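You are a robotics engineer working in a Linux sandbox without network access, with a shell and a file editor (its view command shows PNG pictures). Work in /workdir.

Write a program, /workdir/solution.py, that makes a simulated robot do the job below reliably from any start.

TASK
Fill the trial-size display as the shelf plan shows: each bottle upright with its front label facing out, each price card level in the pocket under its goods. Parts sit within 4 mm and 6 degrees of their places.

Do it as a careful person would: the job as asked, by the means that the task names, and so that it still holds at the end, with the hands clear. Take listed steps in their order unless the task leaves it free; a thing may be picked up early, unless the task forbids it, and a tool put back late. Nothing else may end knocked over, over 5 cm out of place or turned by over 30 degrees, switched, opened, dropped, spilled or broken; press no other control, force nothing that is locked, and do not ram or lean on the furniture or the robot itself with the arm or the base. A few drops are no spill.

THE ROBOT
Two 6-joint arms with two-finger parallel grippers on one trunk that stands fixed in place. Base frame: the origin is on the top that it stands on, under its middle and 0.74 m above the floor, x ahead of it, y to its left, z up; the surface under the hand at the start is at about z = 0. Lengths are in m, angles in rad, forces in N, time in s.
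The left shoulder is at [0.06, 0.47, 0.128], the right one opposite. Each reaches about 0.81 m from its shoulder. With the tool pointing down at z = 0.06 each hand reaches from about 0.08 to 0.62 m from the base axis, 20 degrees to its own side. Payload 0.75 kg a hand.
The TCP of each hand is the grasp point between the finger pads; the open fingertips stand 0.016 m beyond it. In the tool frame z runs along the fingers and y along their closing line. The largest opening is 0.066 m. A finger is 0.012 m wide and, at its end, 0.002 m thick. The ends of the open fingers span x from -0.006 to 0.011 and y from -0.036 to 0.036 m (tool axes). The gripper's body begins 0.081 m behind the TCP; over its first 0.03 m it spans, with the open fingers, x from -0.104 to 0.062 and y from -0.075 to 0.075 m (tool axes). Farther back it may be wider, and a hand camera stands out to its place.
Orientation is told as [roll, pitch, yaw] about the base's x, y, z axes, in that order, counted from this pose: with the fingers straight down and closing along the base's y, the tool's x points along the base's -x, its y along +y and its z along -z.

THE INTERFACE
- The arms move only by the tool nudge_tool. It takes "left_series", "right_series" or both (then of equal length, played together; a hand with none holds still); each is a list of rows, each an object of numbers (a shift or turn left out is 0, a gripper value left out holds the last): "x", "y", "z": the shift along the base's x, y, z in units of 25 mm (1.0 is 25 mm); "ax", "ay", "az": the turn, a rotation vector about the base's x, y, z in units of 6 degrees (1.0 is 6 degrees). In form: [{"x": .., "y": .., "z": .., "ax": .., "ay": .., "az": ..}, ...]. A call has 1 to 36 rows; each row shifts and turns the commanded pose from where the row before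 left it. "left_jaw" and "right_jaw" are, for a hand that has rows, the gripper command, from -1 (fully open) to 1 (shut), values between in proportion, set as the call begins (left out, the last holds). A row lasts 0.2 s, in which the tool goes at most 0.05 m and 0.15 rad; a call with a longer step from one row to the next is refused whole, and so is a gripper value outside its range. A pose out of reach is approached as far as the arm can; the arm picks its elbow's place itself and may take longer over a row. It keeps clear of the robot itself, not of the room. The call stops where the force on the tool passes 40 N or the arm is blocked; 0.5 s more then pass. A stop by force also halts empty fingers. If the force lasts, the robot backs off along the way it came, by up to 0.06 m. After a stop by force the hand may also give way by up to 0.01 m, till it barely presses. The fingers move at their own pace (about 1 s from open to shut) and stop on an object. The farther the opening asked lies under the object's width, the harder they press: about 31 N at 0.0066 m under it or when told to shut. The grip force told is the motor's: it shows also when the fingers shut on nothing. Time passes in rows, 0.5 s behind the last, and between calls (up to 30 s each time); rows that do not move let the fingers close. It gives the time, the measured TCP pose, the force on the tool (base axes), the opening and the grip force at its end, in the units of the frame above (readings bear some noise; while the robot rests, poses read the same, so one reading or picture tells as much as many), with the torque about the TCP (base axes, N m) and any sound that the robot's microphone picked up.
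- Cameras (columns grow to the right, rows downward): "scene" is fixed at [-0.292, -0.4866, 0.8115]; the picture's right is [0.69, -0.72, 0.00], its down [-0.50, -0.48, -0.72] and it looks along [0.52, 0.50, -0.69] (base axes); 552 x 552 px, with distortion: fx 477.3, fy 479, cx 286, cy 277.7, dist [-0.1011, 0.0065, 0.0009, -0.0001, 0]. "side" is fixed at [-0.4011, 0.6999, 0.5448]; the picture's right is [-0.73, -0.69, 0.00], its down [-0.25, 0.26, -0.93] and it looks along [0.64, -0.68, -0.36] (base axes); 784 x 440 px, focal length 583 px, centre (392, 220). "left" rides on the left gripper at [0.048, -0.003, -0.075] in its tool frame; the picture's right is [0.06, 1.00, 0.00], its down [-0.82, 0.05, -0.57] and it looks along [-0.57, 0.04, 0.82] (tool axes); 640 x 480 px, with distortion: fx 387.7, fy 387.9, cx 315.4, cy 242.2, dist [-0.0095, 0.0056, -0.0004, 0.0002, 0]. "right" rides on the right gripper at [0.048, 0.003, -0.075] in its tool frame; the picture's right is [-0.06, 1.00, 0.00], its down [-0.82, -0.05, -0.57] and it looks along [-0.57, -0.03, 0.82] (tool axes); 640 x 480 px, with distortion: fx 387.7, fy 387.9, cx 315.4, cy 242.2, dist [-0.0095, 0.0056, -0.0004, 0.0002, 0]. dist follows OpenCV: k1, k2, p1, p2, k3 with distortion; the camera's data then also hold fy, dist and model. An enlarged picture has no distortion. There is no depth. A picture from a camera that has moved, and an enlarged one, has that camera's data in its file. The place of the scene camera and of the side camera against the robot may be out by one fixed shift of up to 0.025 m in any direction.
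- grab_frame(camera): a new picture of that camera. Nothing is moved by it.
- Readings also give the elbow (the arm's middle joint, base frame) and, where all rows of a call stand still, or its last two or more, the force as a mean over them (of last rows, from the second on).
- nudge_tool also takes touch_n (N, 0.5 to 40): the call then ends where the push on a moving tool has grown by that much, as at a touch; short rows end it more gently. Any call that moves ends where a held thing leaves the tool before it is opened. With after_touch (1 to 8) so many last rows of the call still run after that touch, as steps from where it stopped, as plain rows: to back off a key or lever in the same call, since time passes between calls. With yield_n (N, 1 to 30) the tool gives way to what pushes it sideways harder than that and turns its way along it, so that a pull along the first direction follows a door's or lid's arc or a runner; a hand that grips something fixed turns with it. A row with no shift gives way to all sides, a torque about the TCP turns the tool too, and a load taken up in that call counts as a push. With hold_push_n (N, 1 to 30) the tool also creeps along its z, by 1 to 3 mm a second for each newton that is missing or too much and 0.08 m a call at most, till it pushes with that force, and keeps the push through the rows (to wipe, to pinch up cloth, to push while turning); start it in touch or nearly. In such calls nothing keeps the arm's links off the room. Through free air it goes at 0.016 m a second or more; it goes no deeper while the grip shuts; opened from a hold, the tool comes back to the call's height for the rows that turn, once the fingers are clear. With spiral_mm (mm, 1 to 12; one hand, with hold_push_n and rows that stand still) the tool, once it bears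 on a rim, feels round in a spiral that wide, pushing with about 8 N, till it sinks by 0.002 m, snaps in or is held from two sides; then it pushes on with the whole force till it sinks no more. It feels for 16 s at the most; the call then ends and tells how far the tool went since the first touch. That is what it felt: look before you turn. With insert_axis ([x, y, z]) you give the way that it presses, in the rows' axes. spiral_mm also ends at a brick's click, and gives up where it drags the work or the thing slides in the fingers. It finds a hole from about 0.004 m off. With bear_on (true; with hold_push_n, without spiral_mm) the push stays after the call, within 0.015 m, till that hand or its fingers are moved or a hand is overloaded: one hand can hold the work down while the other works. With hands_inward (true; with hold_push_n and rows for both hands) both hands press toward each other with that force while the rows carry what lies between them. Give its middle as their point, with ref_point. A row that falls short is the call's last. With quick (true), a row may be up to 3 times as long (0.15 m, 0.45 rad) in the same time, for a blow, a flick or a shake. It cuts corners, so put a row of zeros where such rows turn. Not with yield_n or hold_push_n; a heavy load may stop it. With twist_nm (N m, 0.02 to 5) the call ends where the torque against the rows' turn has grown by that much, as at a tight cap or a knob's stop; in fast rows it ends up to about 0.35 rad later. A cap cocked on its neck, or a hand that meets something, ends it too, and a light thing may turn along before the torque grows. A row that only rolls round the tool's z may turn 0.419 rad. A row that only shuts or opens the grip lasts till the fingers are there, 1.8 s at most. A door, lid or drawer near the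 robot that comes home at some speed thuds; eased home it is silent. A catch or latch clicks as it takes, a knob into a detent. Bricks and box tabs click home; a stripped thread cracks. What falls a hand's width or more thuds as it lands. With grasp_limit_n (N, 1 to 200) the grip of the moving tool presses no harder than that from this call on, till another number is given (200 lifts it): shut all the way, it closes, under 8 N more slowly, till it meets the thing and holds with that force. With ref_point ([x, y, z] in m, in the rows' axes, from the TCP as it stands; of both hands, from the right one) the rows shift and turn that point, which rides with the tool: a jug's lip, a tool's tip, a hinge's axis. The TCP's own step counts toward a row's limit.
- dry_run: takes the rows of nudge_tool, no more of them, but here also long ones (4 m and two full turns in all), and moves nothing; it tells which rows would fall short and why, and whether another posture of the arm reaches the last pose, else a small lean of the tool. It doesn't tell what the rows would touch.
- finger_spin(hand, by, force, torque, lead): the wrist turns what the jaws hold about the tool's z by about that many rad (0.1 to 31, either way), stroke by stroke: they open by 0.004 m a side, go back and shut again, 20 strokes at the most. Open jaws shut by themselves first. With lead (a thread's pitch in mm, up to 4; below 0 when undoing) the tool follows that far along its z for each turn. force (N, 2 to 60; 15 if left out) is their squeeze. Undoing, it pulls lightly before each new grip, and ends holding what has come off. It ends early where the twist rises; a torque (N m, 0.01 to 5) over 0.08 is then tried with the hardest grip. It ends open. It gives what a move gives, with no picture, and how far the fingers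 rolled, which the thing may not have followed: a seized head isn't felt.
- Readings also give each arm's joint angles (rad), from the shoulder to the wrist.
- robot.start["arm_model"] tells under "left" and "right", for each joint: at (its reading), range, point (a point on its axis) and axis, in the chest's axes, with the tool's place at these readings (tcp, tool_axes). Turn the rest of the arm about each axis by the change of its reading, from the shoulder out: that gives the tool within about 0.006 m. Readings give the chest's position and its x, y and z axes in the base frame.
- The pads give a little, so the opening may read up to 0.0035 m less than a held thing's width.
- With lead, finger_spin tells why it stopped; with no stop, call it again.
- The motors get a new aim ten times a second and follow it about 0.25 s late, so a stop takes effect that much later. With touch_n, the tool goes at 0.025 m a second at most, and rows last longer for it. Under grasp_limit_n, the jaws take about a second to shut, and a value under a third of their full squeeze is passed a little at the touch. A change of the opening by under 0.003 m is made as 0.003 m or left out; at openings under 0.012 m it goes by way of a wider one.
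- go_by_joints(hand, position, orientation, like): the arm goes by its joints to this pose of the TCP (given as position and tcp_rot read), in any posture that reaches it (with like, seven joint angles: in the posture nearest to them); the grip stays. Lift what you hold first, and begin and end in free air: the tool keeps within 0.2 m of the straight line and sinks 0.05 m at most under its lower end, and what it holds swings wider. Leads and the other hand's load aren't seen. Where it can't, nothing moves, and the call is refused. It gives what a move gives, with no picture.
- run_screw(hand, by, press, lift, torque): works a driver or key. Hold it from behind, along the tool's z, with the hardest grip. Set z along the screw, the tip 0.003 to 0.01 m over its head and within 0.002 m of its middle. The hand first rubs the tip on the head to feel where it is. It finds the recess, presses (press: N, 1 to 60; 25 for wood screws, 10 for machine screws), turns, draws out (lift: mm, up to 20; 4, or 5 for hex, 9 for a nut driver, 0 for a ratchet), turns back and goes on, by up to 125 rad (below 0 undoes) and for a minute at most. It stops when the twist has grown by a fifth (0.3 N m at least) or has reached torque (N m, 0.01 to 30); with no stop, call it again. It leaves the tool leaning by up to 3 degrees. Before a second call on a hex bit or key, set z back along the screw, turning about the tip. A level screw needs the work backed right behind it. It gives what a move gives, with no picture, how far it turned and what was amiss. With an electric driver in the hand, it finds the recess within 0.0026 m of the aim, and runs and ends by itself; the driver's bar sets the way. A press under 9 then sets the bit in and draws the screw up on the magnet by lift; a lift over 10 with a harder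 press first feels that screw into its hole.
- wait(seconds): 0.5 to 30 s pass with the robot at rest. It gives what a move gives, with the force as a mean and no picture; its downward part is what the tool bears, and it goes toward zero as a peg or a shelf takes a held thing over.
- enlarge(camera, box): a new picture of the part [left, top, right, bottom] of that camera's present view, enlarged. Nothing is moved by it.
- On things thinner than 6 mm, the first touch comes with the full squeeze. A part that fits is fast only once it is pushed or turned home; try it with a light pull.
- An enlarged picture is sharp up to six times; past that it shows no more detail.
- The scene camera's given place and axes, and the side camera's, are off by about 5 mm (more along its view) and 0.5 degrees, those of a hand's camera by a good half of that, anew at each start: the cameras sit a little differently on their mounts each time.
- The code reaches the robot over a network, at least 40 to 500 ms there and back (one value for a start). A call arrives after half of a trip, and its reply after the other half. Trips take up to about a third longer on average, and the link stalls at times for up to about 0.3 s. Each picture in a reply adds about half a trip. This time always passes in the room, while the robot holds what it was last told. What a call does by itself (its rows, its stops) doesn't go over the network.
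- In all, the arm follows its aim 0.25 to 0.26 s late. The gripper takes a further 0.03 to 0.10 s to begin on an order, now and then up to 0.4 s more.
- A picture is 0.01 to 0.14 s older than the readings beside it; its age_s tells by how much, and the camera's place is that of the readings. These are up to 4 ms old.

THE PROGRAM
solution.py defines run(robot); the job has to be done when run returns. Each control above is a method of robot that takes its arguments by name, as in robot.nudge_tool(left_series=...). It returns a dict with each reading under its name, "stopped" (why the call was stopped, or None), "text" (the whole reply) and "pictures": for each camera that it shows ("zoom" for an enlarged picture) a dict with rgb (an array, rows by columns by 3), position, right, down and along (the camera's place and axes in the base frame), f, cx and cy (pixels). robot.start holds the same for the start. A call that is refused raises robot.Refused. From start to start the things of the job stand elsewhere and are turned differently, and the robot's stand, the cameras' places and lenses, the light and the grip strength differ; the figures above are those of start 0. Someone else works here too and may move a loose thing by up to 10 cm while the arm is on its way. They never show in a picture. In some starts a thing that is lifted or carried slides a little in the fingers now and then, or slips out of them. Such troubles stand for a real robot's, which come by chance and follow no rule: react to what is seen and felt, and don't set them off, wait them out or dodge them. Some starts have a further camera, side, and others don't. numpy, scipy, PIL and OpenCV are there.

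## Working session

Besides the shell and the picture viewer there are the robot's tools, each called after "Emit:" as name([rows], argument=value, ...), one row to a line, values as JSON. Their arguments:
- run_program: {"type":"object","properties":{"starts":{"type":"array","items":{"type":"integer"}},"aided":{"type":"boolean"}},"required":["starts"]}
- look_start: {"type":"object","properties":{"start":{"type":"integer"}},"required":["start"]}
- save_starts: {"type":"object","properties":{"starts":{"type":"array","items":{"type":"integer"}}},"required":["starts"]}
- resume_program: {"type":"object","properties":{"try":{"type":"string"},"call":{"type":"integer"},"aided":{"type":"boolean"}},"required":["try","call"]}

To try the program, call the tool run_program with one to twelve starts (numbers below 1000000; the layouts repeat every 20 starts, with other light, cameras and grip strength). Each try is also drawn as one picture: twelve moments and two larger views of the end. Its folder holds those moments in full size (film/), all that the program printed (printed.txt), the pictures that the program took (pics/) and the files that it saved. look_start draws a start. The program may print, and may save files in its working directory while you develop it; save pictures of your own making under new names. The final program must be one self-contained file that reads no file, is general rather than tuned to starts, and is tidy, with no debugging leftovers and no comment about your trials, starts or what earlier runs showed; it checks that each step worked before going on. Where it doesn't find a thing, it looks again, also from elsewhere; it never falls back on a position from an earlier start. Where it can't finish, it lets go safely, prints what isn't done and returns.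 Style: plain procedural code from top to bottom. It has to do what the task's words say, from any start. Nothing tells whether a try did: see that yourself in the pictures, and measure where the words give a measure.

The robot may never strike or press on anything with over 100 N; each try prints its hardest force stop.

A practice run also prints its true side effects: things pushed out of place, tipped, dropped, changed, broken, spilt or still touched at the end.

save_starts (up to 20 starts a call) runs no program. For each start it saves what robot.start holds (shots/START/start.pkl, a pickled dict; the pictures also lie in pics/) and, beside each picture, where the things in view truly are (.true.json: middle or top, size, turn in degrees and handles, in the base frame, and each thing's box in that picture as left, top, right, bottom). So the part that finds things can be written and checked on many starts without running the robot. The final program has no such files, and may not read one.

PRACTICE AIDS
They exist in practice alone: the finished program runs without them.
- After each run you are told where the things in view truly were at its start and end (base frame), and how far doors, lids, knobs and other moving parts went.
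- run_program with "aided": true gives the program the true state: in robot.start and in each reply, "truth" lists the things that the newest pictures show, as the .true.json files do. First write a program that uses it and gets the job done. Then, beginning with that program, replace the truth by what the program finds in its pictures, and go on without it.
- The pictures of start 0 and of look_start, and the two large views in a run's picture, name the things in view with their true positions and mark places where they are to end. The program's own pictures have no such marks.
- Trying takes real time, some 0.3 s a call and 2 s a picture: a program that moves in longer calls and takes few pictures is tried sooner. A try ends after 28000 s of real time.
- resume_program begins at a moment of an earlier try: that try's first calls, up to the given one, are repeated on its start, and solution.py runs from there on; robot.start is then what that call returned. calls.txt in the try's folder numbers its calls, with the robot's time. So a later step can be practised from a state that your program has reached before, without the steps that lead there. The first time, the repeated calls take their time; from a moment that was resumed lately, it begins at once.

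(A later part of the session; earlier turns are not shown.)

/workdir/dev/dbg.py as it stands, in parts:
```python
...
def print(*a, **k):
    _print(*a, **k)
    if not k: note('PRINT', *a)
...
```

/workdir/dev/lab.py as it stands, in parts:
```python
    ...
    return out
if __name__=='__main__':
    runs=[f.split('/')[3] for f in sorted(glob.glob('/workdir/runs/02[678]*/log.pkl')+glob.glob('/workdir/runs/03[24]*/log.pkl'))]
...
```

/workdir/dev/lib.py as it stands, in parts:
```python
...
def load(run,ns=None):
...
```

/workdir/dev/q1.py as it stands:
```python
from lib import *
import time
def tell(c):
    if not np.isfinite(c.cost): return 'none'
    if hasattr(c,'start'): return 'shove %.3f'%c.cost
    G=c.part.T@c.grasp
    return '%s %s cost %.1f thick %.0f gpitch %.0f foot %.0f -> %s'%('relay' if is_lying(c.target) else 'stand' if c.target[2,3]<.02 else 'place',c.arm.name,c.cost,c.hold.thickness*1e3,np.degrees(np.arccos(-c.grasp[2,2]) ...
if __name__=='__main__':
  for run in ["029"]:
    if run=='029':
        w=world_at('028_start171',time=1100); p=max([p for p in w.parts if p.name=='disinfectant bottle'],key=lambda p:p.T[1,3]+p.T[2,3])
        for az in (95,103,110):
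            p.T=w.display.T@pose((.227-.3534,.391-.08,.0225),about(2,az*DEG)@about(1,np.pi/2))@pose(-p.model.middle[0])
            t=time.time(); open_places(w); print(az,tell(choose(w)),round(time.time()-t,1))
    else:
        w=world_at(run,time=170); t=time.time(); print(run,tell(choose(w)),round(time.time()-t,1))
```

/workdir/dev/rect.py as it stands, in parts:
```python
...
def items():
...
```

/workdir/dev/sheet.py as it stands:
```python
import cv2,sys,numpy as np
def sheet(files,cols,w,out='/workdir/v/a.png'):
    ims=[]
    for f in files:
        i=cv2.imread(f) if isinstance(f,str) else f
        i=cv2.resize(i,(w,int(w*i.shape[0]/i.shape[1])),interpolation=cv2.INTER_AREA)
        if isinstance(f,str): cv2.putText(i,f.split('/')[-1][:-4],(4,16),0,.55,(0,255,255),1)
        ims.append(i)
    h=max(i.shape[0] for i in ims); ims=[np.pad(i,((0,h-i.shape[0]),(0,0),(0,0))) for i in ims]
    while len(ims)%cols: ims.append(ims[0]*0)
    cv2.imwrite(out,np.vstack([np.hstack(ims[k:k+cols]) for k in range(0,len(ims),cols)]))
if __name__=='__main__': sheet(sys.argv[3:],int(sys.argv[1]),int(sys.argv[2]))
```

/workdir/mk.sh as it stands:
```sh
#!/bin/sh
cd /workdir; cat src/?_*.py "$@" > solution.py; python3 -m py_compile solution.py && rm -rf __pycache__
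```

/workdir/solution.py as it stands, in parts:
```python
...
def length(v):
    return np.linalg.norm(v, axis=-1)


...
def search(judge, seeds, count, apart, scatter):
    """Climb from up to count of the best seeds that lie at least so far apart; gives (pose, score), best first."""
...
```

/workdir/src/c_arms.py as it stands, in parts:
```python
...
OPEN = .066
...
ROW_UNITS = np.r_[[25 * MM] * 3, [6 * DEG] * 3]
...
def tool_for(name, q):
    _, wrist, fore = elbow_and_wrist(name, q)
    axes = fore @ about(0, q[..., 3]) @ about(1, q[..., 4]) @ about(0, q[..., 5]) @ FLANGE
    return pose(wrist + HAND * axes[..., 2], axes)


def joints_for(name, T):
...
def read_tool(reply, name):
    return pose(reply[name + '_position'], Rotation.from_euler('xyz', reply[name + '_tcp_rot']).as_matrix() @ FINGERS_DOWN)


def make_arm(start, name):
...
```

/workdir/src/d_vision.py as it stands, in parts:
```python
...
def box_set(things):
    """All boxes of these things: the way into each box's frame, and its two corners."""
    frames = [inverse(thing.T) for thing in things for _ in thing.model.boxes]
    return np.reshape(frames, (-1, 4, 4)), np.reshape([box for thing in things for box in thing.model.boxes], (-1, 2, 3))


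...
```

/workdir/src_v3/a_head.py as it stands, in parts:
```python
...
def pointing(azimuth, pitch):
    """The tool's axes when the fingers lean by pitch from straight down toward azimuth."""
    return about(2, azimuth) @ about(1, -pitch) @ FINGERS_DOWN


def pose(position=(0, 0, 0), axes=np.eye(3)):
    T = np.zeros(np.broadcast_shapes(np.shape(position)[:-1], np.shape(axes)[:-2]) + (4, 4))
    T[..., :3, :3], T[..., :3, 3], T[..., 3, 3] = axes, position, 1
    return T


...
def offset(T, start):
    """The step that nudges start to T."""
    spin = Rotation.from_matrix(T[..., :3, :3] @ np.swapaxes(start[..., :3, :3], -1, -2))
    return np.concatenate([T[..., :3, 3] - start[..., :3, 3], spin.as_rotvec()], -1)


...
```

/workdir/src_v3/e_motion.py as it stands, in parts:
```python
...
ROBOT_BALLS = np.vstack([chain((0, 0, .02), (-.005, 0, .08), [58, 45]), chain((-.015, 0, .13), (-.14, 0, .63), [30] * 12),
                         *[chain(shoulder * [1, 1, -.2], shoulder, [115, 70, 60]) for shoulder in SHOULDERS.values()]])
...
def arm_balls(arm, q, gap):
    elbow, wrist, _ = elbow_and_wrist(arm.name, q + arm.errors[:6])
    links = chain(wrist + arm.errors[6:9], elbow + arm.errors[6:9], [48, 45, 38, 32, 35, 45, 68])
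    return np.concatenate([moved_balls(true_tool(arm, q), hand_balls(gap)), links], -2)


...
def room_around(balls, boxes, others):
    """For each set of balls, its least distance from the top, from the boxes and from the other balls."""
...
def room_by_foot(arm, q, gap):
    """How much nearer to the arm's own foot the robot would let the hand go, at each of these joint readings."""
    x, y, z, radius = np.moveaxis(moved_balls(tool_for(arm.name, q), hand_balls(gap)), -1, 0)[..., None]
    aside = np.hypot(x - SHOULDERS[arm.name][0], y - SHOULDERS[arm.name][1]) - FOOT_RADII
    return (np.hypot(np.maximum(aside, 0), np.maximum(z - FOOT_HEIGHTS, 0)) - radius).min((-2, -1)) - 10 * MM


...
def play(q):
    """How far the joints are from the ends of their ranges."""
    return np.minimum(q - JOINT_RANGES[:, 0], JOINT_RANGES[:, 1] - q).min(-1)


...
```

View /workdir/v/a.png

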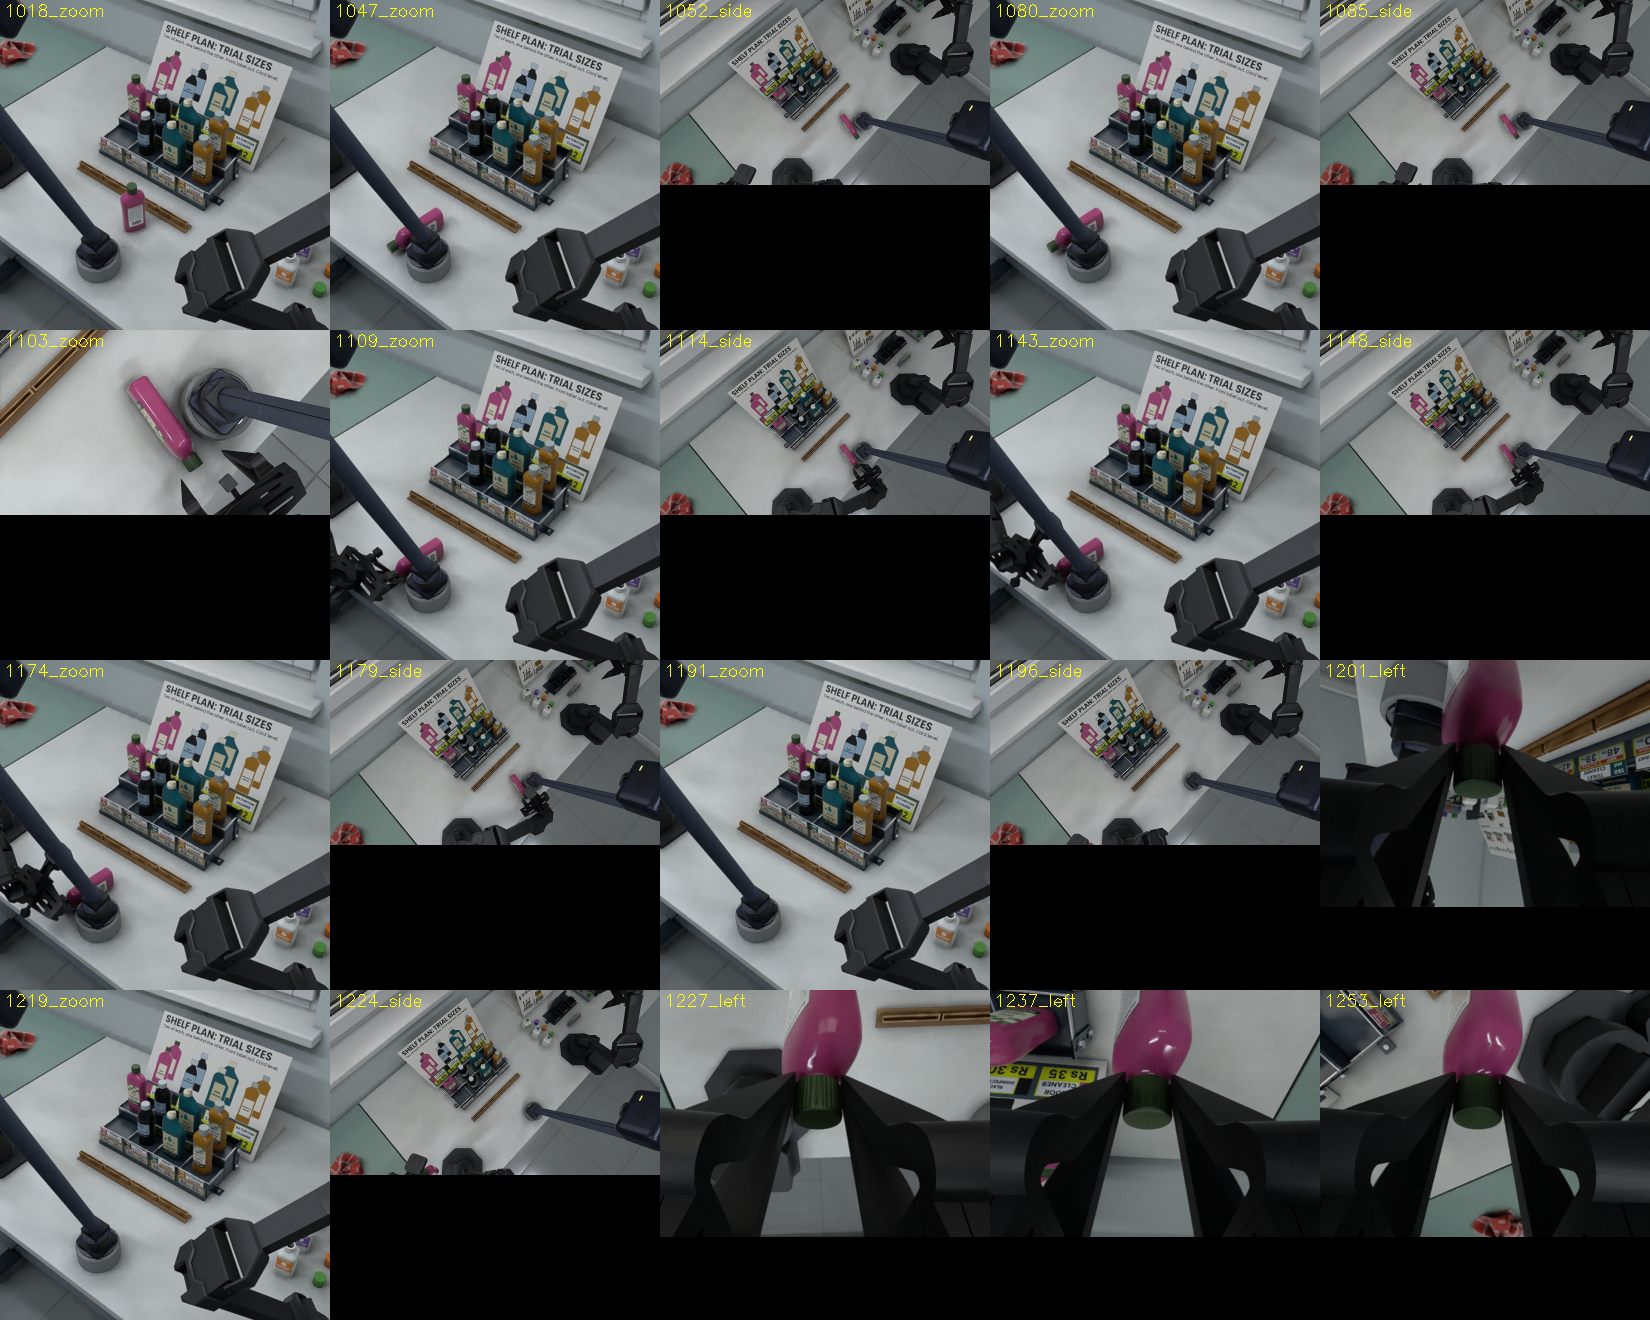

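```bash
cd /workdir && ls dev | tr '\n' ' '; echo; grep -l dry_run dev/*.py; for f in $(grep -l dry_run dev/*.py); do echo "== $f"; head -60 $f; done; cat src/c_arms.py | sed -n 1,70p
```

```text
aid.py b1.py b2.py b3.py b5.py ba.py balls.py base.py bias.py body.py c1.py c2.py c3.py c4.py c7.pkl c7.py col.py cover.py crop.py dbg.py e1.py e2.py e3.py e4.py e5.py ed.py err.py ext_exp.py f1.py f2.py fault.py fin.py fing.py fit1.py fit2.pkl fit2.py fit3.pkl fit3.py flip.py h1.py k1.py k2.py k3.py k4.py kin.py lab.py lab2.py lab3.py lab4.py lab5.py lab6.py lab7.py lab8.py labels.pkl lay.py lg.sh lib.py m1.py mount_exp.py noside.py only_find.py p1.py p2.py p3.py p4.py p5.py p6.py p7.py pp.py probe.py probe_sets.pkl q1.py q2.py q2a.txt q2b.txt q3.py q4.py q5.py r1.py r2.py r3.py r4.py rect.py s1.py s2.py s3.py s4.py s5.py sag.py servo_exp.py shape.py sheet.py slide.py sv.py sv2.py t1.py t2.py t3.py t4.py t5.py tri.py unwrap.py vis.py vis2.py x_dry.py 
dev/probe.py
dev/x_dry.py
== dev/probe.py


import pickle
def run(robot):
    start = robot.start
    arm = make_arm(start, 'left'); out = []
    R = np.random.default_rng(int(abs(start['right_position'][0]) * 1e6) + int(start['pictures']['scene']['f'] * 100))
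    def rows_to(poses):
        last, rows = arm.aim, []
        for T in poses:
            rows.append(dict(zip(('x', 'y', 'z', 'ax', 'ay', 'az'), map(float, offset(T, last) / ROW_UNITS)))); last = T
        return rows
    robot.nudge_tool(left_series=[{}] * 8, left_jaw=1.0)
    while len(out) < 1500:
        r, a = R.uniform(.11, .24), R.uniform(-1.9, .6)
        T = pose((.06 + r * np.cos(a), .47 + r * np.sin(a), R.uniform(.015, .03)), pointing(R.uniform(-np.pi, np.pi), R.uniform(-1.1, 1.1)))
        q = joints_for('left', T)
        if play(q) < -.02: continue
        up = joints_for('left', raised(T, .12))
        if play(up) < -.02: continue
        poses = list(tool_for('left', np.linspace(arm.q, up, 9)[1:])) + list(raised(T, np.linspace(.12, 0, 25)[1:]))
        try: reply = robot.dry_run(left_series=rows_to(poses))
        except Exception as e: out.append((T, poses, str(e))); continue
        out.append((T, poses, {k: v for k, v in reply.items() if k == 'text'}))
    pickle.dump(out, open('probe.pkl', 'wb'))

== dev/x_dry.py

import pickle, re
def run(robot):
    start = robot.start
    arm = make_arm(start, 'left')
    now = read_tool(start, 'left')
    out = []
    n = 0
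    while len(out) < 900:
        n += 1
        kind = len(out) % 3
        # a pose near own foot, or near the trunk
        if kind < 2:
            ang, r = rng.uniform(-2.2, 1.2), rng.uniform(.08, .22)
            p = SHOULDERS['left'] * [1, 1, 0] + [r * np.cos(ang), r * np.sin(ang), rng.uniform(.02, .2)]
            away = np.array([np.cos(ang), np.sin(ang), 0])
        else:
            ang, r = rng.uniform(-.6, 1.6), rng.uniform(.03, .16)
            p = np.array([r * np.cos(ang), r * np.sin(ang), rng.uniform(.03, .3)])
            away = np.array([np.cos(ang), np.sin(ang), 0])
        T = pose(p, pointing(rng.uniform(-np.pi, np.pi), rng.uniform(-35, 35) * DEG))
        line_ = pose(np.outer(np.linspace(.2, 0, 26), away)) @ T
        q = joints_for('left', line_)
        if play(q).min() < .02 or abs(np.diff(q, axis=0)).max() > .3: continue
        way = tool_for('left', np.linspace(arm.q, q[0], 10)[1:-1])
        path = np.vstack([now[None], way, line_])
        steps = offset(path[1:], path[:-1]) / ROW_UNITS
        rows = [dict(zip(('x', 'y', 'z', 'ax', 'ay', 'az'), map(float, s))) for s in steps]
        try:
            r = robot.dry_run(left_series=rows)
        except Exception as e:
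            print('refused', e); out.append(None); continue
        if len(out) < 4: print(r['text'][:900]); print('--')
        out.append((path[1:], r['text']))
    pickle.dump(out, open('dry.pkl', 'wb'))
# ---------------------------------------------------------------- the arms

SHOULDERS = {'left': np.array([.06, .47, .128]), 'right': np.array([.06, -.47, .128])}
UPPER_ARM, FOREARM, HAND = np.array([.06, 0, .3]), .3, .2
JOINT_RANGES = np.array([(-2.9, 2.9), (-1.7, 1.15), (.4, 2.95), (-2.7, 2.7), (.35, 2.1), (-2.85, 2.85)])
FLANGE = np.array([[0, 0, 1.], [0, 1, 0], [-1, 0, 0]])
OPEN = .066
# A finger and its root, each by two cross-sections in mm: z, extent in x, and extent outward from the pad.
FINGER_PIECES = [[(17, (-2.5, 10.5), (-.7, 3.5)), (-50, (-15, 27.5), (-.7, 21))], [(-49, (-15, 29), (0, 32)), (-72, (-15, 31), (0, 32))]]
ROW_UNITS = np.r_[[25 * MM] * 3, [6 * DEG] * 3]
FRICTION = np.array([1.5, 11, 5, 1.5, 2, 1.5]) * 1e-3
USUAL_SAG = np.array([0, -8, -10, 0, 0, 0]) * 1e-3
LEVERS = np.array([.45, .45, .4, .2, .25, .12])
MARGIN = 22 * MM
# Where the left hand looks the top over from: x, y from the display's middle, z, azimuth and pitch.
# The right hand does the mirror image.
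LOOKOUTS = [(.16, .16, .35, -.2, -.15), (.4, .4, .34, -1.75, .1)]
INNERMOST = .16
# What is calibrated for each arm, by its likely size: the joints' offsets, the place of the arm's foot,
# and the camera's pose on the hand.
LIKELY_ERRORS = np.r_[[.04] * 6, [.015, .015, .002], [.5 * MM] * 3, [.3 * DEG] * 3]


def elbow_and_wrist(name, q):
    upper = about(2, q[..., 0]) @ about(1, q[..., 1])
    fore = upper @ about(1, q[..., 2] - np.pi / 2)
    elbow = SHOULDERS[name] + upper @ UPPER_ARM
    return elbow, elbow + FOREARM * fore[..., 0], fore


def tool_for(name, q):
    _, wrist, fore = elbow_and_wrist(name, q)
    axes = fore @ about(0, q[..., 3]) @ about(1, q[..., 4]) @ about(0, q[..., 5]) @ FLANGE
    return pose(wrist + HAND * axes[..., 2], axes)


def joints_for(name, T):
    x, y, z = np.moveaxis(T[..., :3, 3] - HAND * T[..., :3, 2] - SHOULDERS[name], -1, 0)
    upper, bend, span = length(UPPER_ARM), np.arctan2(UPPER_ARM[0], UPPER_ARM[2]), np.sqrt(x * x + y * y + z * z)
    waist = np.arctan2(y, x)
    shoulder = (np.arctan2(np.hypot(x, y), z) - bend
                - np.arccos(np.clip((upper ** 2 + span ** 2 - FOREARM ** 2) / (2 * upper * span), -1, 1)))
    elbow = np.pi + bend - np.arccos(np.clip((upper ** 2 + FOREARM ** 2 - span ** 2) / (2 * upper * FOREARM), -1, 1))
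    M = about(1, np.pi / 2 - shoulder - elbow) @ about(2, -waist) @ T[..., :3, :3] @ FLANGE.T
    return np.stack([waist, shoulder, elbow, np.arctan2(M[..., 1, 0], -M[..., 2, 0]),
                     np.arccos(np.clip(M[..., 0, 0], -1, 1)), np.arctan2(M[..., 0, 1], M[..., 0, 2])], -1)


def true_tool(arm, q, errors=None):
    errors = arm.errors if errors is None else errors
    return arm.fix @ pose(errors[..., 6:9]) @ tool_for(arm.name, q + errors[..., :6])


def true_camera(arm, q, errors=None):
    errors = arm.errors if errors is None else errors
    return true_tool(arm, q, errors) @ nudged(arm.mount, errors[..., 9:])


def readings_for(arm, T):
    """The joint readings at which the tool truly has the pose T."""
    return joints_for(arm.name, inverse(arm.fix @ pose(arm.errors[6:9])) @ T) - arm.errors[:6]


def read_tool(reply, name):
    return pose(reply[name + '_position'], Rotation.from_euler('xyz', reply[name + '_tcp_rot']).as_matrix() @ FINGERS_DOWN)


def make_arm(start, name):
    T, gap = read_tool(start, name), start[name + '_finger_gap']
    q = joints_for(name, T)
```

```bash
cd /workdir && grep -h -E "STOP" runs/0[23]*/log.txt | grep -i reach | cut -c1-420 | sed 's/\[(.left_contact.*gripper_force., [0-9.]*)//' | head -20; grep -l -E "STOP.*reach" runs/0[23]*/log.txt | wc -l
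```

```text
174 STOP call 53 None ]
206 STOP call 78 None ]
827 STOP call 468 None ]
864 STOP call 496 None ]
897 STOP call 522 None ]
929 STOP call 548 None ]
961 STOP call 573 None ]
168 STOP call 49 None ]
208 STOP call 74 None ]
183 STOP call 54 None ]
220 STOP call 77 None ]
195 STOP call 53 None ]
235 STOP call 75 None ]
530 STOP call 214 None ]
190 STOP call 54 None ]
227 STOP call 77 None ]
7
```

```bash
cd /workdir && find runs -name "dry.pkl" -o -name "probe.pkl" | head; python3 - <<'EOF'
import pickle,glob,re,collections
for f in glob.glob('/workdir/runs/*/dry.pkl'):
    D=[d for d in pickle.load(open(f,'rb')) if d]
    print(f,len(D))
    c=collections.Counter(re.sub(r'-?[\d.]+','#',t)[:330] for p,t in D)
    for k,v in c.most_common(8): print(v,k)
    for p,t in D[2:12:3]: print(p[-1][:3,3].round(3),t[:700])
EOF
```

```text
runs/030_start17/probe.pkl
runs/031_start11/probe.pkl
runs/030_start11/probe.pkl
```

```bash
cd /workdir && python3 - <<'EOF'
import pickle,glob,re,collections
D=pickle.load(open('/workdir/runs/031_start11/probe.pkl','rb'))
c=collections.Counter(re.sub(r'-?[\d.]+','#',t['text'] if isinstance(t,dict) else t)[:500] for T,p,t in D)
for k,v in c.most_common(6): print(v,k)
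print([t['text'] for T,p,t in D if 'short' in t['text']][:2])
EOF
grep -h "out of reach" runs/0[23]*/log.txt | grep STOP | cut -c1-900 | head -3; cat dev/q3.py | head -50
```

```text
948 every row is in reach
44 left hand would fall short: row #, # (row #: the arm would meet the robot's body; short by # m and # rad; no clear posture reaches the last pose from here; it does with the tool turned by [#, #, #] rad about the base axes)
39 left hand would fall short: row # (row #: the arm would meet the robot's body; short by # m and # rad; no clear posture reaches the last pose from here; it does with the tool turned by [#, #, #] rad about the base axes)
36 left hand would fall short: row #, #, #, #, #, # (row #: the arm would meet the robot's body; short by # m and # rad; no clear posture reaches the last pose from here; it does with the tool turned by [#, #, #] rad about the base axes)
36 left hand would fall short: row #, #, #, #, # (row #: the arm would meet the robot's body; short by # m and # rad; no clear posture reaches the last pose from here; it does with the tool turned by [#, #, #] rad about the base axes)
35 left hand would fall short: row #, #, # (row #: the arm would meet the robot's body; short by # m and # rad; no clear posture reaches the last pose from here; it does with the tool turned by [#, #, #] rad about the base axes)
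["left hand would fall short: row 32 (row 32: the arm would meet the robot's body; short by 0.008 m and 0.0 rad; no clear posture reaches the last pose from here; it does with the tool turned by [0.14, -0.209, 0.105] rad about the base axes)", "left hand would fall short: row 29, 30, 31, 32 (row 29: the arm would meet the robot's body; short by 0.004 m and 0.0 rad; no clear posture reaches the last pose from here; it does with the tool turned by [-0.419, 0.227, -0.209] rad about the base axes)"]
174 STOP call 53 None [('left_contact_force', [0.2, -0.2, 3.4]), ('left_gripper_force', 0.0), ('left hand out of reach, approached as far as the arm can', "row 3 (row 3: the arm would meet the robot's body; short by 0.006 m and 0.0 rad)"), ('right_contact_force', [-1.0, 0.9, -0.1]), ('right_gripper_force', 0.0)]
206 STOP call 78 None [('left_contact_force', [1.3, -2.4, 6.8]), ('left_gripper_force', 0.0), ('left hand out of reach, approached as far as the arm can', "row 4 (row 4: the arm would meet the robot's body; short by 0.007 m and 0.0 rad)"), ('right_contact_force', [-0.5, 1.0, -0.1]), ('right_gripper_force', 0.2)]
827 STOP call 468 None [('left_contact_force', [0.7, 0.5, 3.3]), ('left_gripper_force', 0.0), ('left hand out of reach, approached as far as the arm can', "row 3 (row 3: the arm would meet the robot's body; short by 0.007 m and 0.0 rad)"), ('right_contact_force', [0.2, 0.7, 0.7]), ('right_gripper_force', 0.1)]
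from q1 import *
for az in (95,103,110):
    w=world_at('028_start171',time=1100); p=max([p for p in w.parts if p.name=='disinfectant bottle'],key=lambda p:p.T[1,3]+p.T[2,3])
    for a in w.arms: a.held=None
    p.T=w.display.T@pose((.227-.3534,.391-.08,.0225),about(2,az*DEG)@about(1,np.pi/2))@pose(-p.model.middle[0])
    for k in range(5):
        t=time.time(); c=choose(w); print(az,c.part.name,tell(c),round(time.time()-t,1))
        if hasattr(c,'start'): print(c.start[:3,3],c.end[:3,3]); break
        c.part.T=c.target
        if is_upright(p.T): break
```

```bash
cd /workdir && cat > dev/probe2.py <<'EOF'


import pickle
def run(robot):
    start = robot.start
    print(start['text'][:1500])
    if start['time'] > 1:
        pickle.dump({k: v for k, v in start.items() if k != 'pictures'}, open('state.pkl', 'wb')); return
    out = []
    R = np.random.default_rng(int(abs(start['right_position'][0]) * 1e6) + int(start['pictures']['scene']['f'] * 100))
    for name, jaw in (('left', -1.), ('right', -1.), ('left', 1.)):
        arm = make_arm(start, name); side = 1 if name == 'left' else -1
        def rows_to(poses):
            last, rows = arm.aim, []
            for T in poses:
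                rows.append(dict(zip(('x', 'y', 'z', 'ax', 'ay', 'az'), map(float, offset(T, last) / ROW_UNITS)))); last = T
            return rows
        robot.nudge_tool(**{name + '_series': [{}] * 8, name + '_jaw': jaw}); n = 0
        while n < 700:
            r, a = R.uniform(.03, .17), R.uniform(-.6, 2.2)
            T = pose((r * np.cos(a), side * r * np.sin(a), R.uniform(.015, .04) if R.random() < .5 else R.uniform(.04, .3)), pointing(R.uniform(-np.pi, np.pi), R.uniform(-1.4, 1.4)))
            b = a + R.uniform(-.5, .5)
            line_ = pose(np.outer(np.linspace(.15, 0, 26), [np.cos(b), side * np.sin(b), .2])) @ T
            q = joints_for(name, line_)
            if play(q).min() < .0 or abs(np.diff(q, axis=0)).max() > .2: continue
            way = np.linspace(arm.q, q[0], 10)[1:-1]
            if room_around(arm_balls(arm, np.vstack([way, q[:1]]), OPEN), box_set([]), ROBOT_BALLS).min() < .01: continue
            if room_by_foot(arm, np.vstack([way, q]), OPEN).min() < .01: continue
            if room_around(arm_balls(arm, q, OPEN), box_set([]), ROBOT_BALLS).min() > .03: continue
            poses = np.vstack([tool_for(name, way), line_]); n += 1
            try: reply = robot.dry_run(**{name + '_series': rows_to(poses)})['text']
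            except Exception as e: reply = 'REFUSED ' + str(e)
            out.append((name, jaw, poses, reply))
    pickle.dump(out, open('probe.pkl', 'wb'))
EOF
./mk.sh dev/probe2.py
```

```text
(no output)
```

Emit:
run_program(starts=[11])

```text
start 11: the program ran to its end; ended at 173 s after 2103 calls; force stops 0; side effects: none; picture: runs/037_start11/film.png
truly, at the start (base frame, m): trial floor cleaner bottle middle [0.202, -0.206, 0.073], turned 10.0 degrees; trial floor cleaner bottle middle [0.373, 0.388, 0.073], turned 95.0 degrees; trial floor cleaner price card middle [0.202, 0.034, 0.031], turned -90.0 degrees; trial disinfectant bottle middle [0.252, 0.302, 0.066], turned 174.0 degrees; trial disinfectant bottle middle [0.485, -0.206, 0.066], turned 176.0 degrees; trial disinfectant price card middle [0.202, 0.218, 0.031], turned -90.0 degrees; trial toilet cleaner bottle middle [0.373, -0.21, 0.075], turned -104.0 degrees; trial toilet cleaner bottle middle [0.308, 0.388, 0.075], turned -74.0 degrees; trial toilet cleaner price card middle [0.202, -0.058, 0.031], turned -90.0 degrees; trial bathroom cleaner bottle middle [0.294, -0.218, 0.073], turned 85.0 degrees; trial bathroom cleaner bottle middle [0.499, 0.389, 0.073], turned -121.0 degrees; trial bathroom cleaner price card middle [0.202, 0.126, 0.031], turned -90.0 degrees; lavender tester bottle middle [0.3, -0.355, 0.046], turned -78.0 degrees; lime tester bottle middle [0.38, -0.355, 0.046], turned -110.0 degrees; sandal tester bottle middle [0.22, -0.355, 0.046], turned -82.0 degrees; shelf plan middle [0.565, 0.08, 0.133], turned -90.0 degrees
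truly, at the end (base frame, m): trial floor cleaner bottle middle [0.202, -0.206, 0.073], turned 10.0 degrees; trial floor cleaner bottle middle [0.373, 0.388, 0.073], turned 95.0 degrees; trial floor cleaner price card middle [0.202, 0.034, 0.031], turned -90.0 degrees; trial disinfectant bottle middle [0.252, 0.302, 0.066], turned 174.0 degrees; trial disinfectant bottle middle [0.485, -0.206, 0.066], turned 176.0 degrees; trial disinfectant price card middle [0.202, 0.218, 0.031], turned -90.0 degrees; trial toilet cleaner bottle middle [0.373, -0.21, 0.075], turned -104.0 degrees; trial toilet cleaner bottle middle [0.308, 0.388, 0.075], turned -74.0 degrees; trial toilet cleaner price card middle [0.202, -0.058, 0.031], turned -90.0 degrees; trial bathroom cleaner bottle middle [0.294, -0.218, 0.073], turned 85.0 degrees; trial bathroom cleaner bottle middle [0.499, 0.389, 0.073], turned -121.0 degrees; trial bathroom cleaner price card middle [0.202, 0.126, 0.031], turned -90.0 degrees; lavender tester bottle middle [0.3, -0.355, 0.046], turned -78.0 degrees; lime tester bottle middle [0.38, -0.355, 0.046], turned -110.0 degrees; sandal tester bottle middle [0.22, -0.355, 0.046], turned -82.0 degrees; shelf plan middle [0.565, 0.08, 0.133], turned -90.0 degrees
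time: 0.0
left_position: [0.2767, 0.0806, 0.2714]
left_tcp_rot: [0.012, 0.009, -0.003]
left_contact_force: [0.5, 0.1, 0.7]
left_ft_torque: [-0.03, 0.03, 0.02]
left_finger_gap: 0.0661
left_gripper_force: 0.1
left_joint angles: [1.063, 0.356, 0.0, 0.935, 0.002, 1.866, 1.058]
left_elbow: [0.1381, 0.3301, 0.388]
right_position: [0.314, -0.1612, 0.2514]
right_tcp_rot: [-0.012, 0.011, 0.005]
right_contact_force: [-0.3, 0.2, 0.1]
right_ft_torque: [-0.02, -0.02, 0.0]
right_finger_gap: 0.0661
right_gripper_force: 0.1
right_joint angles: [0.883, 0.155, 0.0, 1.295, 0.0, 1.709, 0.876]
right_elbow: [0.1271, -0.389, 0.4151]
chest position: [-0.0001, -0.0003, 0.128]
chest axes: [[1.0, 0.0004, 0.0], [-0.0004, 1.0, 0.0], [0.0, 0.0, 1.0]]
```

Emit:
resume_program(try="036_start251", call=1081, aided=true)

```text
start 251: the program ran to its end; ended at 1913 s after 0 calls; force stops 0; side effects: none; picture: runs/038_start251/film.png
truly, at the start (base frame, m): trial floor cleaner bottle middle [0.202, -0.206, 0.073], turned 10.0 degrees; trial floor cleaner bottle middle [0.373, 0.388, 0.073], turned 95.0 degrees; trial floor cleaner price card middle [0.202, 0.034, 0.031], turned -90.0 degrees; trial disinfectant bottle middle [0.252, 0.302, 0.066], turned 174.0 degrees; trial disinfectant bottle middle [0.485, -0.206, 0.066], turned 176.0 degrees; trial disinfectant price card middle [0.202, 0.218, 0.031], turned -90.0 degrees; trial toilet cleaner bottle middle [0.373, -0.21, 0.075], turned -104.0 degrees; trial toilet cleaner bottle middle [0.308, 0.388, 0.075], turned -74.0 degrees; trial toilet cleaner price card middle [0.202, -0.058, 0.031], turned -90.0 degrees; trial bathroom cleaner bottle middle [0.294, -0.218, 0.073], turned 85.0 degrees; trial bathroom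 cleaner bottle middle [0.499, 0.389, 0.073], turned -121.0 degrees; trial bathroom cleaner price card middle [0.202, 0.126, 0.031], turned -90.0 degrees; shelf plan middle [0.565, 0.08, 0.133], turned -90.0 degrees; lavender tester bottle middle [0.3, -0.355, 0.046], turned -78.0 degrees; sandal tester bottle middle [0.22, -0.355, 0.046], turned -82.0 degrees; lime tester bottle middle [0.38, -0.355, 0.046], turned -110.0 degrees
truly, at the end (base frame, m): trial floor cleaner bottle middle [0.034, 0.073, 0.028], turned 169.0 degrees; trial floor cleaner bottle middle [0.397, 0.215, 0.145], turned -90.0 degrees; trial floor cleaner price card middle [0.281, 0.215, 0.038], turned -90.0 degrees; trial disinfectant bottle middle [0.398, 0.124, 0.138], turned -90.0 degrees; trial disinfectant bottle middle [0.329, 0.127, 0.108], turned -90.0 degrees; trial disinfectant price card middle [0.28, 0.125, 0.038], turned -90.0 degrees; trial toilet cleaner bottle middle [0.331, 0.036, 0.117], turned -91.0 degrees; trial toilet cleaner bottle middle [0.398, 0.035, 0.147], turned -91.0 degrees; trial toilet cleaner price card middle [0.281, 0.035, 0.038], turned -90.0 degrees; trial bathroom cleaner bottle middle [0.397, -0.054, 0.145], turned -90.0 degrees; trial bathroom cleaner bottle middle [0.329, -0.055, 0.115], turned -90.0 degrees; trial bathroom cleaner price card middle [0.281, -0.055, 0.038], turned -90.0 degrees; tester card middle [0.201, -0.61, 0.033], turned -90.0 degrees; green spray cap middle [0.235, -0.43, 0.013], turned -90.0 degrees; sandal tester bottle middle [0.22, -0.355, 0.046], turned -82.0 degrees; orange spray cap middle [0.295, -0.43, 0.013], turned -90.0 degrees
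time: 1913.1
left_position: [-0.0283, 0.0727, 0.0508]
left_tcp_rot: [-0.039, -0.595, -0.23]
left_contact_force: [-1.2, -0.6, 3.0]
left_ft_torque: [0.05, -0.16, 0.07]
left_finger_gap: 0.035
left_gripper_force: 0.1
left_joint angles: [2.063, 0.375, 0.0, 1.792, -0.637, 1.183, 2.129]
left_elbow: [-0.0178, 0.3241, 0.3852]
left hand out of reach, approached as far as the arm can: row 1 (row 1: the arm would meet the robot's body; short by 0.014 m and 0.035 rad)
right_position: [0.1371, -0.5006, 0.3344]
right_tcp_rot: [-0.03, -0.146, 1.103]
right_contact_force: [-0.3, 0.7, 0.3]
right_ft_torque: [0.02, -0.01, -0.01]
right_finger_gap: 0.0657
right_gripper_force: 0.0
right_joint angles: [-0.742, -0.815, 0.0, 1.843, 0.173, 2.117, -1.754]
right_elbow: [-0.071, -0.3501, 0.3771]
left joints allow a turn about the tool's z of: [0.175, 0.0]
chest position: [0.0002, -0.0, 0.1278]
chest axes: [[1.0, 0.0, 0.0], [0.0, 1.0, 0.0], [0.0, 0.0, 1.0]]
```

```bash
cd /workdir && cp solution_v3.py solution.py && cd dev && cat > k5.py <<'EOF'
from lib import *
import re,collections
P=pickle.load(open('/workdir/runs/037_start11/probe.pkl','rb'))
print(collections.Counter(re.sub(r'-?[\d.]+(, [\d.]+)*','#',t)[:110] for n,j,p,t in P).most_common(6))
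def arm_of(name): return Record(name=name,errors=np.zeros(15),fix=pose())
E=[]
for name,jaw,poses,t in P:
    m=re.search(r'row (\d+): the arm would meet the robot.s body; short by ([\d.]+)',t)
    if m and int(m[1])>9: k=int(m[1])-1; E.append((name,jaw,poses[k-1],poses[k],float(m[2]),poses))
    elif 'every row' in t: E.append((name,jaw,poses[-1],None,0,poses))
if __name__=='__main__':
  for name,jaw in (('left',-1),('right',-1),('left',1)):
    a=arm_of(name); gap=OPEN if jaw<0 else 0; bad=[];ok=[]
    for n,j,T0,T1,s,_ in E:
        if (n,j)!=(name,jaw): continue
        B=arm_balls(a,joints_for(name,T0 if T1 is None else T1),gap); d=length(B[:,None,:3]-ROBOT_BALLS[:,:3])-B[:,None,3]-ROBOT_BALLS[:,3]; i,k=np.unravel_index(d.argmin(),d.shape)
        (ok if T1 is None else bad).append((d.min()*1e3,i,k))
    bad,ok=np.array(bad),np.array(ok)
    print(name,jaw,len(bad),len(ok),'bad',np.percentile(bad[:,0],[0,5,25,50,75,95,99,100]),'ok',np.percentile(ok[:,0],[0,5,25]))
    for k in np.unique(bad[:,2]): print('   post ball',k,(bad[:,2]==k).sum(),np.percentile(bad[bad[:,2]==k,0],[0,25,50,75,95,100]))
    for k in np.unique(bad[:,1]): print('   arm ball',k,(bad[:,1]==k).sum(),np.percentile(bad[bad[:,1]==k,0],[0,50,95,100]))
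  print(ROBOT_BALLS[:14]*1e3)
EOF
python3 k5.py | head -90
```

```text
[('every row is in reach', 1070), ("left hand would fall short: row # (row #: the arm would meet the robot's body; short by # m and # rad; no clea", 664), ("right hand would fall short: row # (row #: the arm would meet the robot's body; short by # m and # rad; no cle", 307), ('right hand would fall short: row # (row #: the arm would meet the other arm; short by # m and # rad; no clear ', 28), ('right hand would fall short: row # (row #: the arm would meet the other arm; short by # m and # rad; another p', 26), ("left hand would fall short: row # (row #: the arm would meet the robot's body; short by # m and # rad; another", 3)]
left -1 345 355 bad [-54.28 -29.99 -16.16 -10.85  -6.74  -1.73   1.45   5.87] ok [-32.49 -11.06   1.79]
   post ball 0.0 90 [-24.22  -8.28  -5.79  -3.87   0.54   1.64]
   post ball 1.0 104 [-32.45 -16.19 -10.85  -6.99  -2.96  -0.84]
   post ball 2.0 51 [-35.22 -15.63 -12.37  -9.02   0.13   5.87]
   post ball 3.0 29 [-33.59 -15.89 -13.21 -10.24  -6.28  -4.98]
   post ball 4.0 30 [-42.71 -18.92 -14.75 -12.23  -9.02  -8.26]
   post ball 5.0 26 [-43.75 -24.27 -17.45 -13.77 -11.1   -8.17]
   post ball 6.0 9 [-32.99 -22.38 -19.91 -16.25 -11.28  -8.71]
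   post ball 7.0 5 [-47.73 -31.17 -30.06 -18.04 -12.82 -11.51]
   post ball 8.0 1 [-54.28 -54.28 -54.28 -54.28 -54.28 -54.28]
   arm ball 0.0 28 [-15.61  -6.78  -2.6   -2.08]
   arm ball 1.0 12 [-9.16 -4.96 -0.22  0.58]
   arm ball 2.0 4 [-9.35 -5.3  -1.86 -1.49]
   arm ball 3.0 1 [0.69 0.69 0.69 0.69]
   arm ball 4.0 12 [-13.04  -6.15  -1.76  -1.71]
   arm ball 5.0 28 [-12.25  -6.78  -2.32   1.64]
   arm ball 6.0 9 [-17.51  -8.29  -2.58  -2.1 ]
   arm ball 7.0 5 [-9.92 -5.31 -2.01 -1.55]
   arm ball 8.0 5 [-12.7   -8.82  -1.25   0.52]
   arm ball 9.0 10 [-14.78  -6.84  -1.46  -0.81]
   arm ball 10.0 40 [-19.53 -11.28  -1.09   3.47]
   arm ball 15.0 24 [-27.96 -10.68   0.95   5.87]
   arm ball 16.0 29 [-32.45 -18.6  -11.34  -8.82]
   arm ball 17.0 1 [-23.13 -23.13 -23.13 -23.13]
   arm ball 20.0 1 [-21.59 -21.59 -21.59 -21.59]
   arm ball 21.0 16 [-35.22 -16.42  -9.6   -9.18]
   arm ball 22.0 78 [-22.84 -12.44  -3.73   1.2 ]
   arm ball 24.0 7 [-18.51 -14.78  -5.52  -4.87]
   arm ball 26.0 26 [-54.28 -31.07 -17.9  -10.88]
   arm ball 27.0 7 [-16.57 -12.73  -6.87  -5.9 ]
   arm ball 28.0 2 [-13.45 -11.33  -9.43  -9.22]
right -1 309 337 bad [-52.44 -31.19 -18.11 -11.66  -6.57  -2.24   1.96   3.85] ok [-36.48 -14.89   1.96]
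   post ball 0.0 73 [-33.34  -9.44  -6.03  -3.81  -1.02   2.77]
   post ball 1.0 104 [-29.78 -17.52 -11.26  -6.55  -2.17   3.85]
   post ball 2.0 32 [-29.32 -17.25 -12.82  -8.34  -4.55   1.2 ]
   post ball 3.0 36 [-40.99 -19.25 -12.79 -10.74  -6.66  -0.69]
   post ball 4.0 26 [-41.47 -20.48 -15.84 -12.31  -9.91  -6.34]
   post ball 5.0 15 [-42.43 -31.33 -23.72 -19.51 -12.97 -10.17]
   post ball 6.0 14 [-46.42 -22.77 -17.71 -13.16  -9.17  -6.52]
   post ball 7.0 5 [-42.3  -23.88 -19.96 -12.63  -9.95  -9.28]
   post ball 8.0 3 [-52.44 -47.05 -41.66 -27.68 -16.49 -13.7 ]
   post ball 9.0 1 [-24.56 -24.56 -24.56 -24.56 -24.56 -24.56]
   arm ball 0.0 20 [-19.04  -8.02  -0.63   0.63]
   arm ball 1.0 15 [-15.65  -6.32  -2.56  -2.14]
   arm ball 2.0 4 [-4.73 -4.1  -2.87 -2.7 ]
   arm ball 3.0 3 [-12.5   -7.18  -2.96  -2.49]
   arm ball 4.0 11 [-11.41  -5.33   0.78   2.42]
   arm ball 5.0 26 [-20.18  -9.36  -2.84  -1.24]
   arm ball 6.0 9 [-8.52 -4.77 -1.27 -0.57]
   arm ball 7.0 3 [-14.2  -11.54 -10.28 -10.14]
   arm ball 8.0 3 [-12.93  -7.56  -5.26  -5.01]
   arm ball 9.0 16 [-14.1   -7.47  -0.42   3.85]
   arm ball 10.0 33 [-23.54  -9.57  -0.47   1.2 ]
   arm ball 15.0 26 [-21.46 -10.24  -2.47  -2.17]
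   arm ball 16.0 17 [-32.33 -19.05 -10.29  -6.52]
   arm ball 20.0 1 [-23.72 -23.72 -23.72 -23.72]
   arm ball 21.0 28 [-33.34 -19.52  -5.7    2.03]
   arm ball 22.0 57 [-25.71 -12.38  -5.71   2.77]
   arm ball 24.0 7 [-18.73 -15.97 -13.39 -12.58]
   arm ball 26.0 27 [-52.44 -31.76 -20.67 -16.38]
   arm ball 27.0 3 [-28.83 -14.89  -9.43  -8.82]
left 1 322 378 bad [-46.8  -33.4  -19.01 -12.76  -8.27  -2.88   0.19   0.84] ok [-32.74 -13.76   2.72]
   post ball 0.0 69 [-19.3  -10.42  -7.74  -4.7   -0.72   0.84]
   post ball 1.0 105 [-39.03 -16.67 -12.06  -8.14  -2.94   0.42]
   post ball 2.0 51 [-26.8  -17.73 -14.17  -9.69  -5.34  -2.88]
   post ball 3.0 36 [-37.09 -19.27 -14.25 -10.58  -8.3   -4.1 ]
   post ball 4.0 18 [-34.84 -28.2  -17.72 -13.33  -5.18  -0.92]
   post ball 5.0 21 [-35.79 -32.95 -24.18 -15.94 -12.93 -12.1 ]
   post ball 6.0 8 [-46.8  -28.12 -22.67 -15.36  -2.28   0.71]
   post ball 7.0 11 [-44.71 -29.51 -22.81 -16.52  -9.35  -7.23]
   post ball 8.0 3 [-44.32 -41.11 -37.9  -35.66 -33.87 -33.42]
   arm ball 0.0 14 [-16.16  -8.74  -4.16  -3.27]
   arm ball 1.0 11 [-13.51  -8.76  -1.79  -0.71]
   arm ball 2.0 2 [-8.64 -8.12 -7.65 -7.6 ]
   arm ball 5.0 19 [-15.78  -7.74  -3.19  -2.39]
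   arm ball 6.0 8 [-11.71  -7.37  -0.82   0.84]
   arm ball 7.0 1 [-10.44 -10.44 -10.44 -10.44]
   arm ball 8.0 2 [-14.59 -10.71  -7.21  -6.82]
   arm ball 10.0 35 [-17.72  -8.59  -2.59   0.71]
   arm ball 15.0 32 [-19.26 -10.25  -0.83   0.42]
   arm ball 16.0 44 [-30.18 -18.69  -4.87  -2.88]
   arm ball 20.0 3 [-25.16 -20.28 -19.14 -19.01]
   arm ball 21.0 22 [-34.06 -14.31  -2.55  -0.29]
   arm ball 22.0 74 [-24.57 -13.32  -2.84   0.31]
   arm ball 24.0 10 [-24.28 -10.91  -7.45  -7.25]
   arm ball 26.0 36 [-46.8  -32.74 -11.89  -9.95]
   arm ball 27.0 9 [-28.29 -17.52  -5.94  -4.1 ]
[[   0.      0.     20.     58.  ]
 [  -5.      0.     80.     45.  ]
```

```bash
cd /workdir/dev && cat > k6.py <<'EOF'
from lib import *
S=pickle.load(open('/workdir/runs/038_start251/state.pkl','rb'))
a=Record(name='left',errors=np.zeros(15),fix=pose()); q=joints_for('left',read_tool(S,'left')); print(q,play(q))
B=arm_balls(a,q,.035); d=length(B[:,None,:3]-ROBOT_BALLS[:,:3])-B[:,None,3]-ROBOT_BALLS[:,3]
for i in np.argsort(d.min(1))[:5]: print(i,d[i].argmin(),d[i].min()*1e3,B[i]*1e3)
print(room_by_foot(a,q,.035))
EOF
python3 k6.py; grep -n "room_by_foot\|FOOT_" ../src/*.py
```

```text
[-2.06  0.37  1.8   0.64  1.18 -2.13] 0.7171870839462642
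0 0 0.9905329441049493 [-30.36  53.24  40.07   5.5 ]
1 0 5.099744411181405 [-36.78  54.12  47.82   8.  ]
22 3 12.229977738721615 [-21.73  75.49 185.01  34.  ]
2 0 12.895033281564167 [-45.2   55.15  60.28  11.  ]
3 1 16.651370685017458 [-57.48  55.75  76.36  15.  ]
0.21694261031211015
../src/e_motion.py:22:FOOT_RADII, FOOT_HEIGHTS = np.array([(108, 38), (74, 158)]) * MM
../src/e_motion.py:63:def room_by_foot(arm, q, gap):
../src/e_motion.py:66:    aside = np.hypot(x - SHOULDERS[arm.name][0], y - SHOULDERS[arm.name][1]) - FOOT_RADII
../src/e_motion.py:67:    return (np.hypot(np.maximum(aside, 0), np.maximum(z - FOOT_HEIGHTS, 0)) - radius).min((-2, -1)) - 10 * MM
../src/e_motion.py:84:    return np.minimum(room, room_by_foot(arm, q, arm.gap))
../src/h_job.py:26:        room = np.min([room, room_by_foot(arm, q[possible], hold.opening), room_by_foot(arm, hovering[possible], OPEN)], 0)
../src/h_job.py:125:        allowed = (play(q) > .05) & (room_by_foot(arm, q, 0) > 8 * MM)
```

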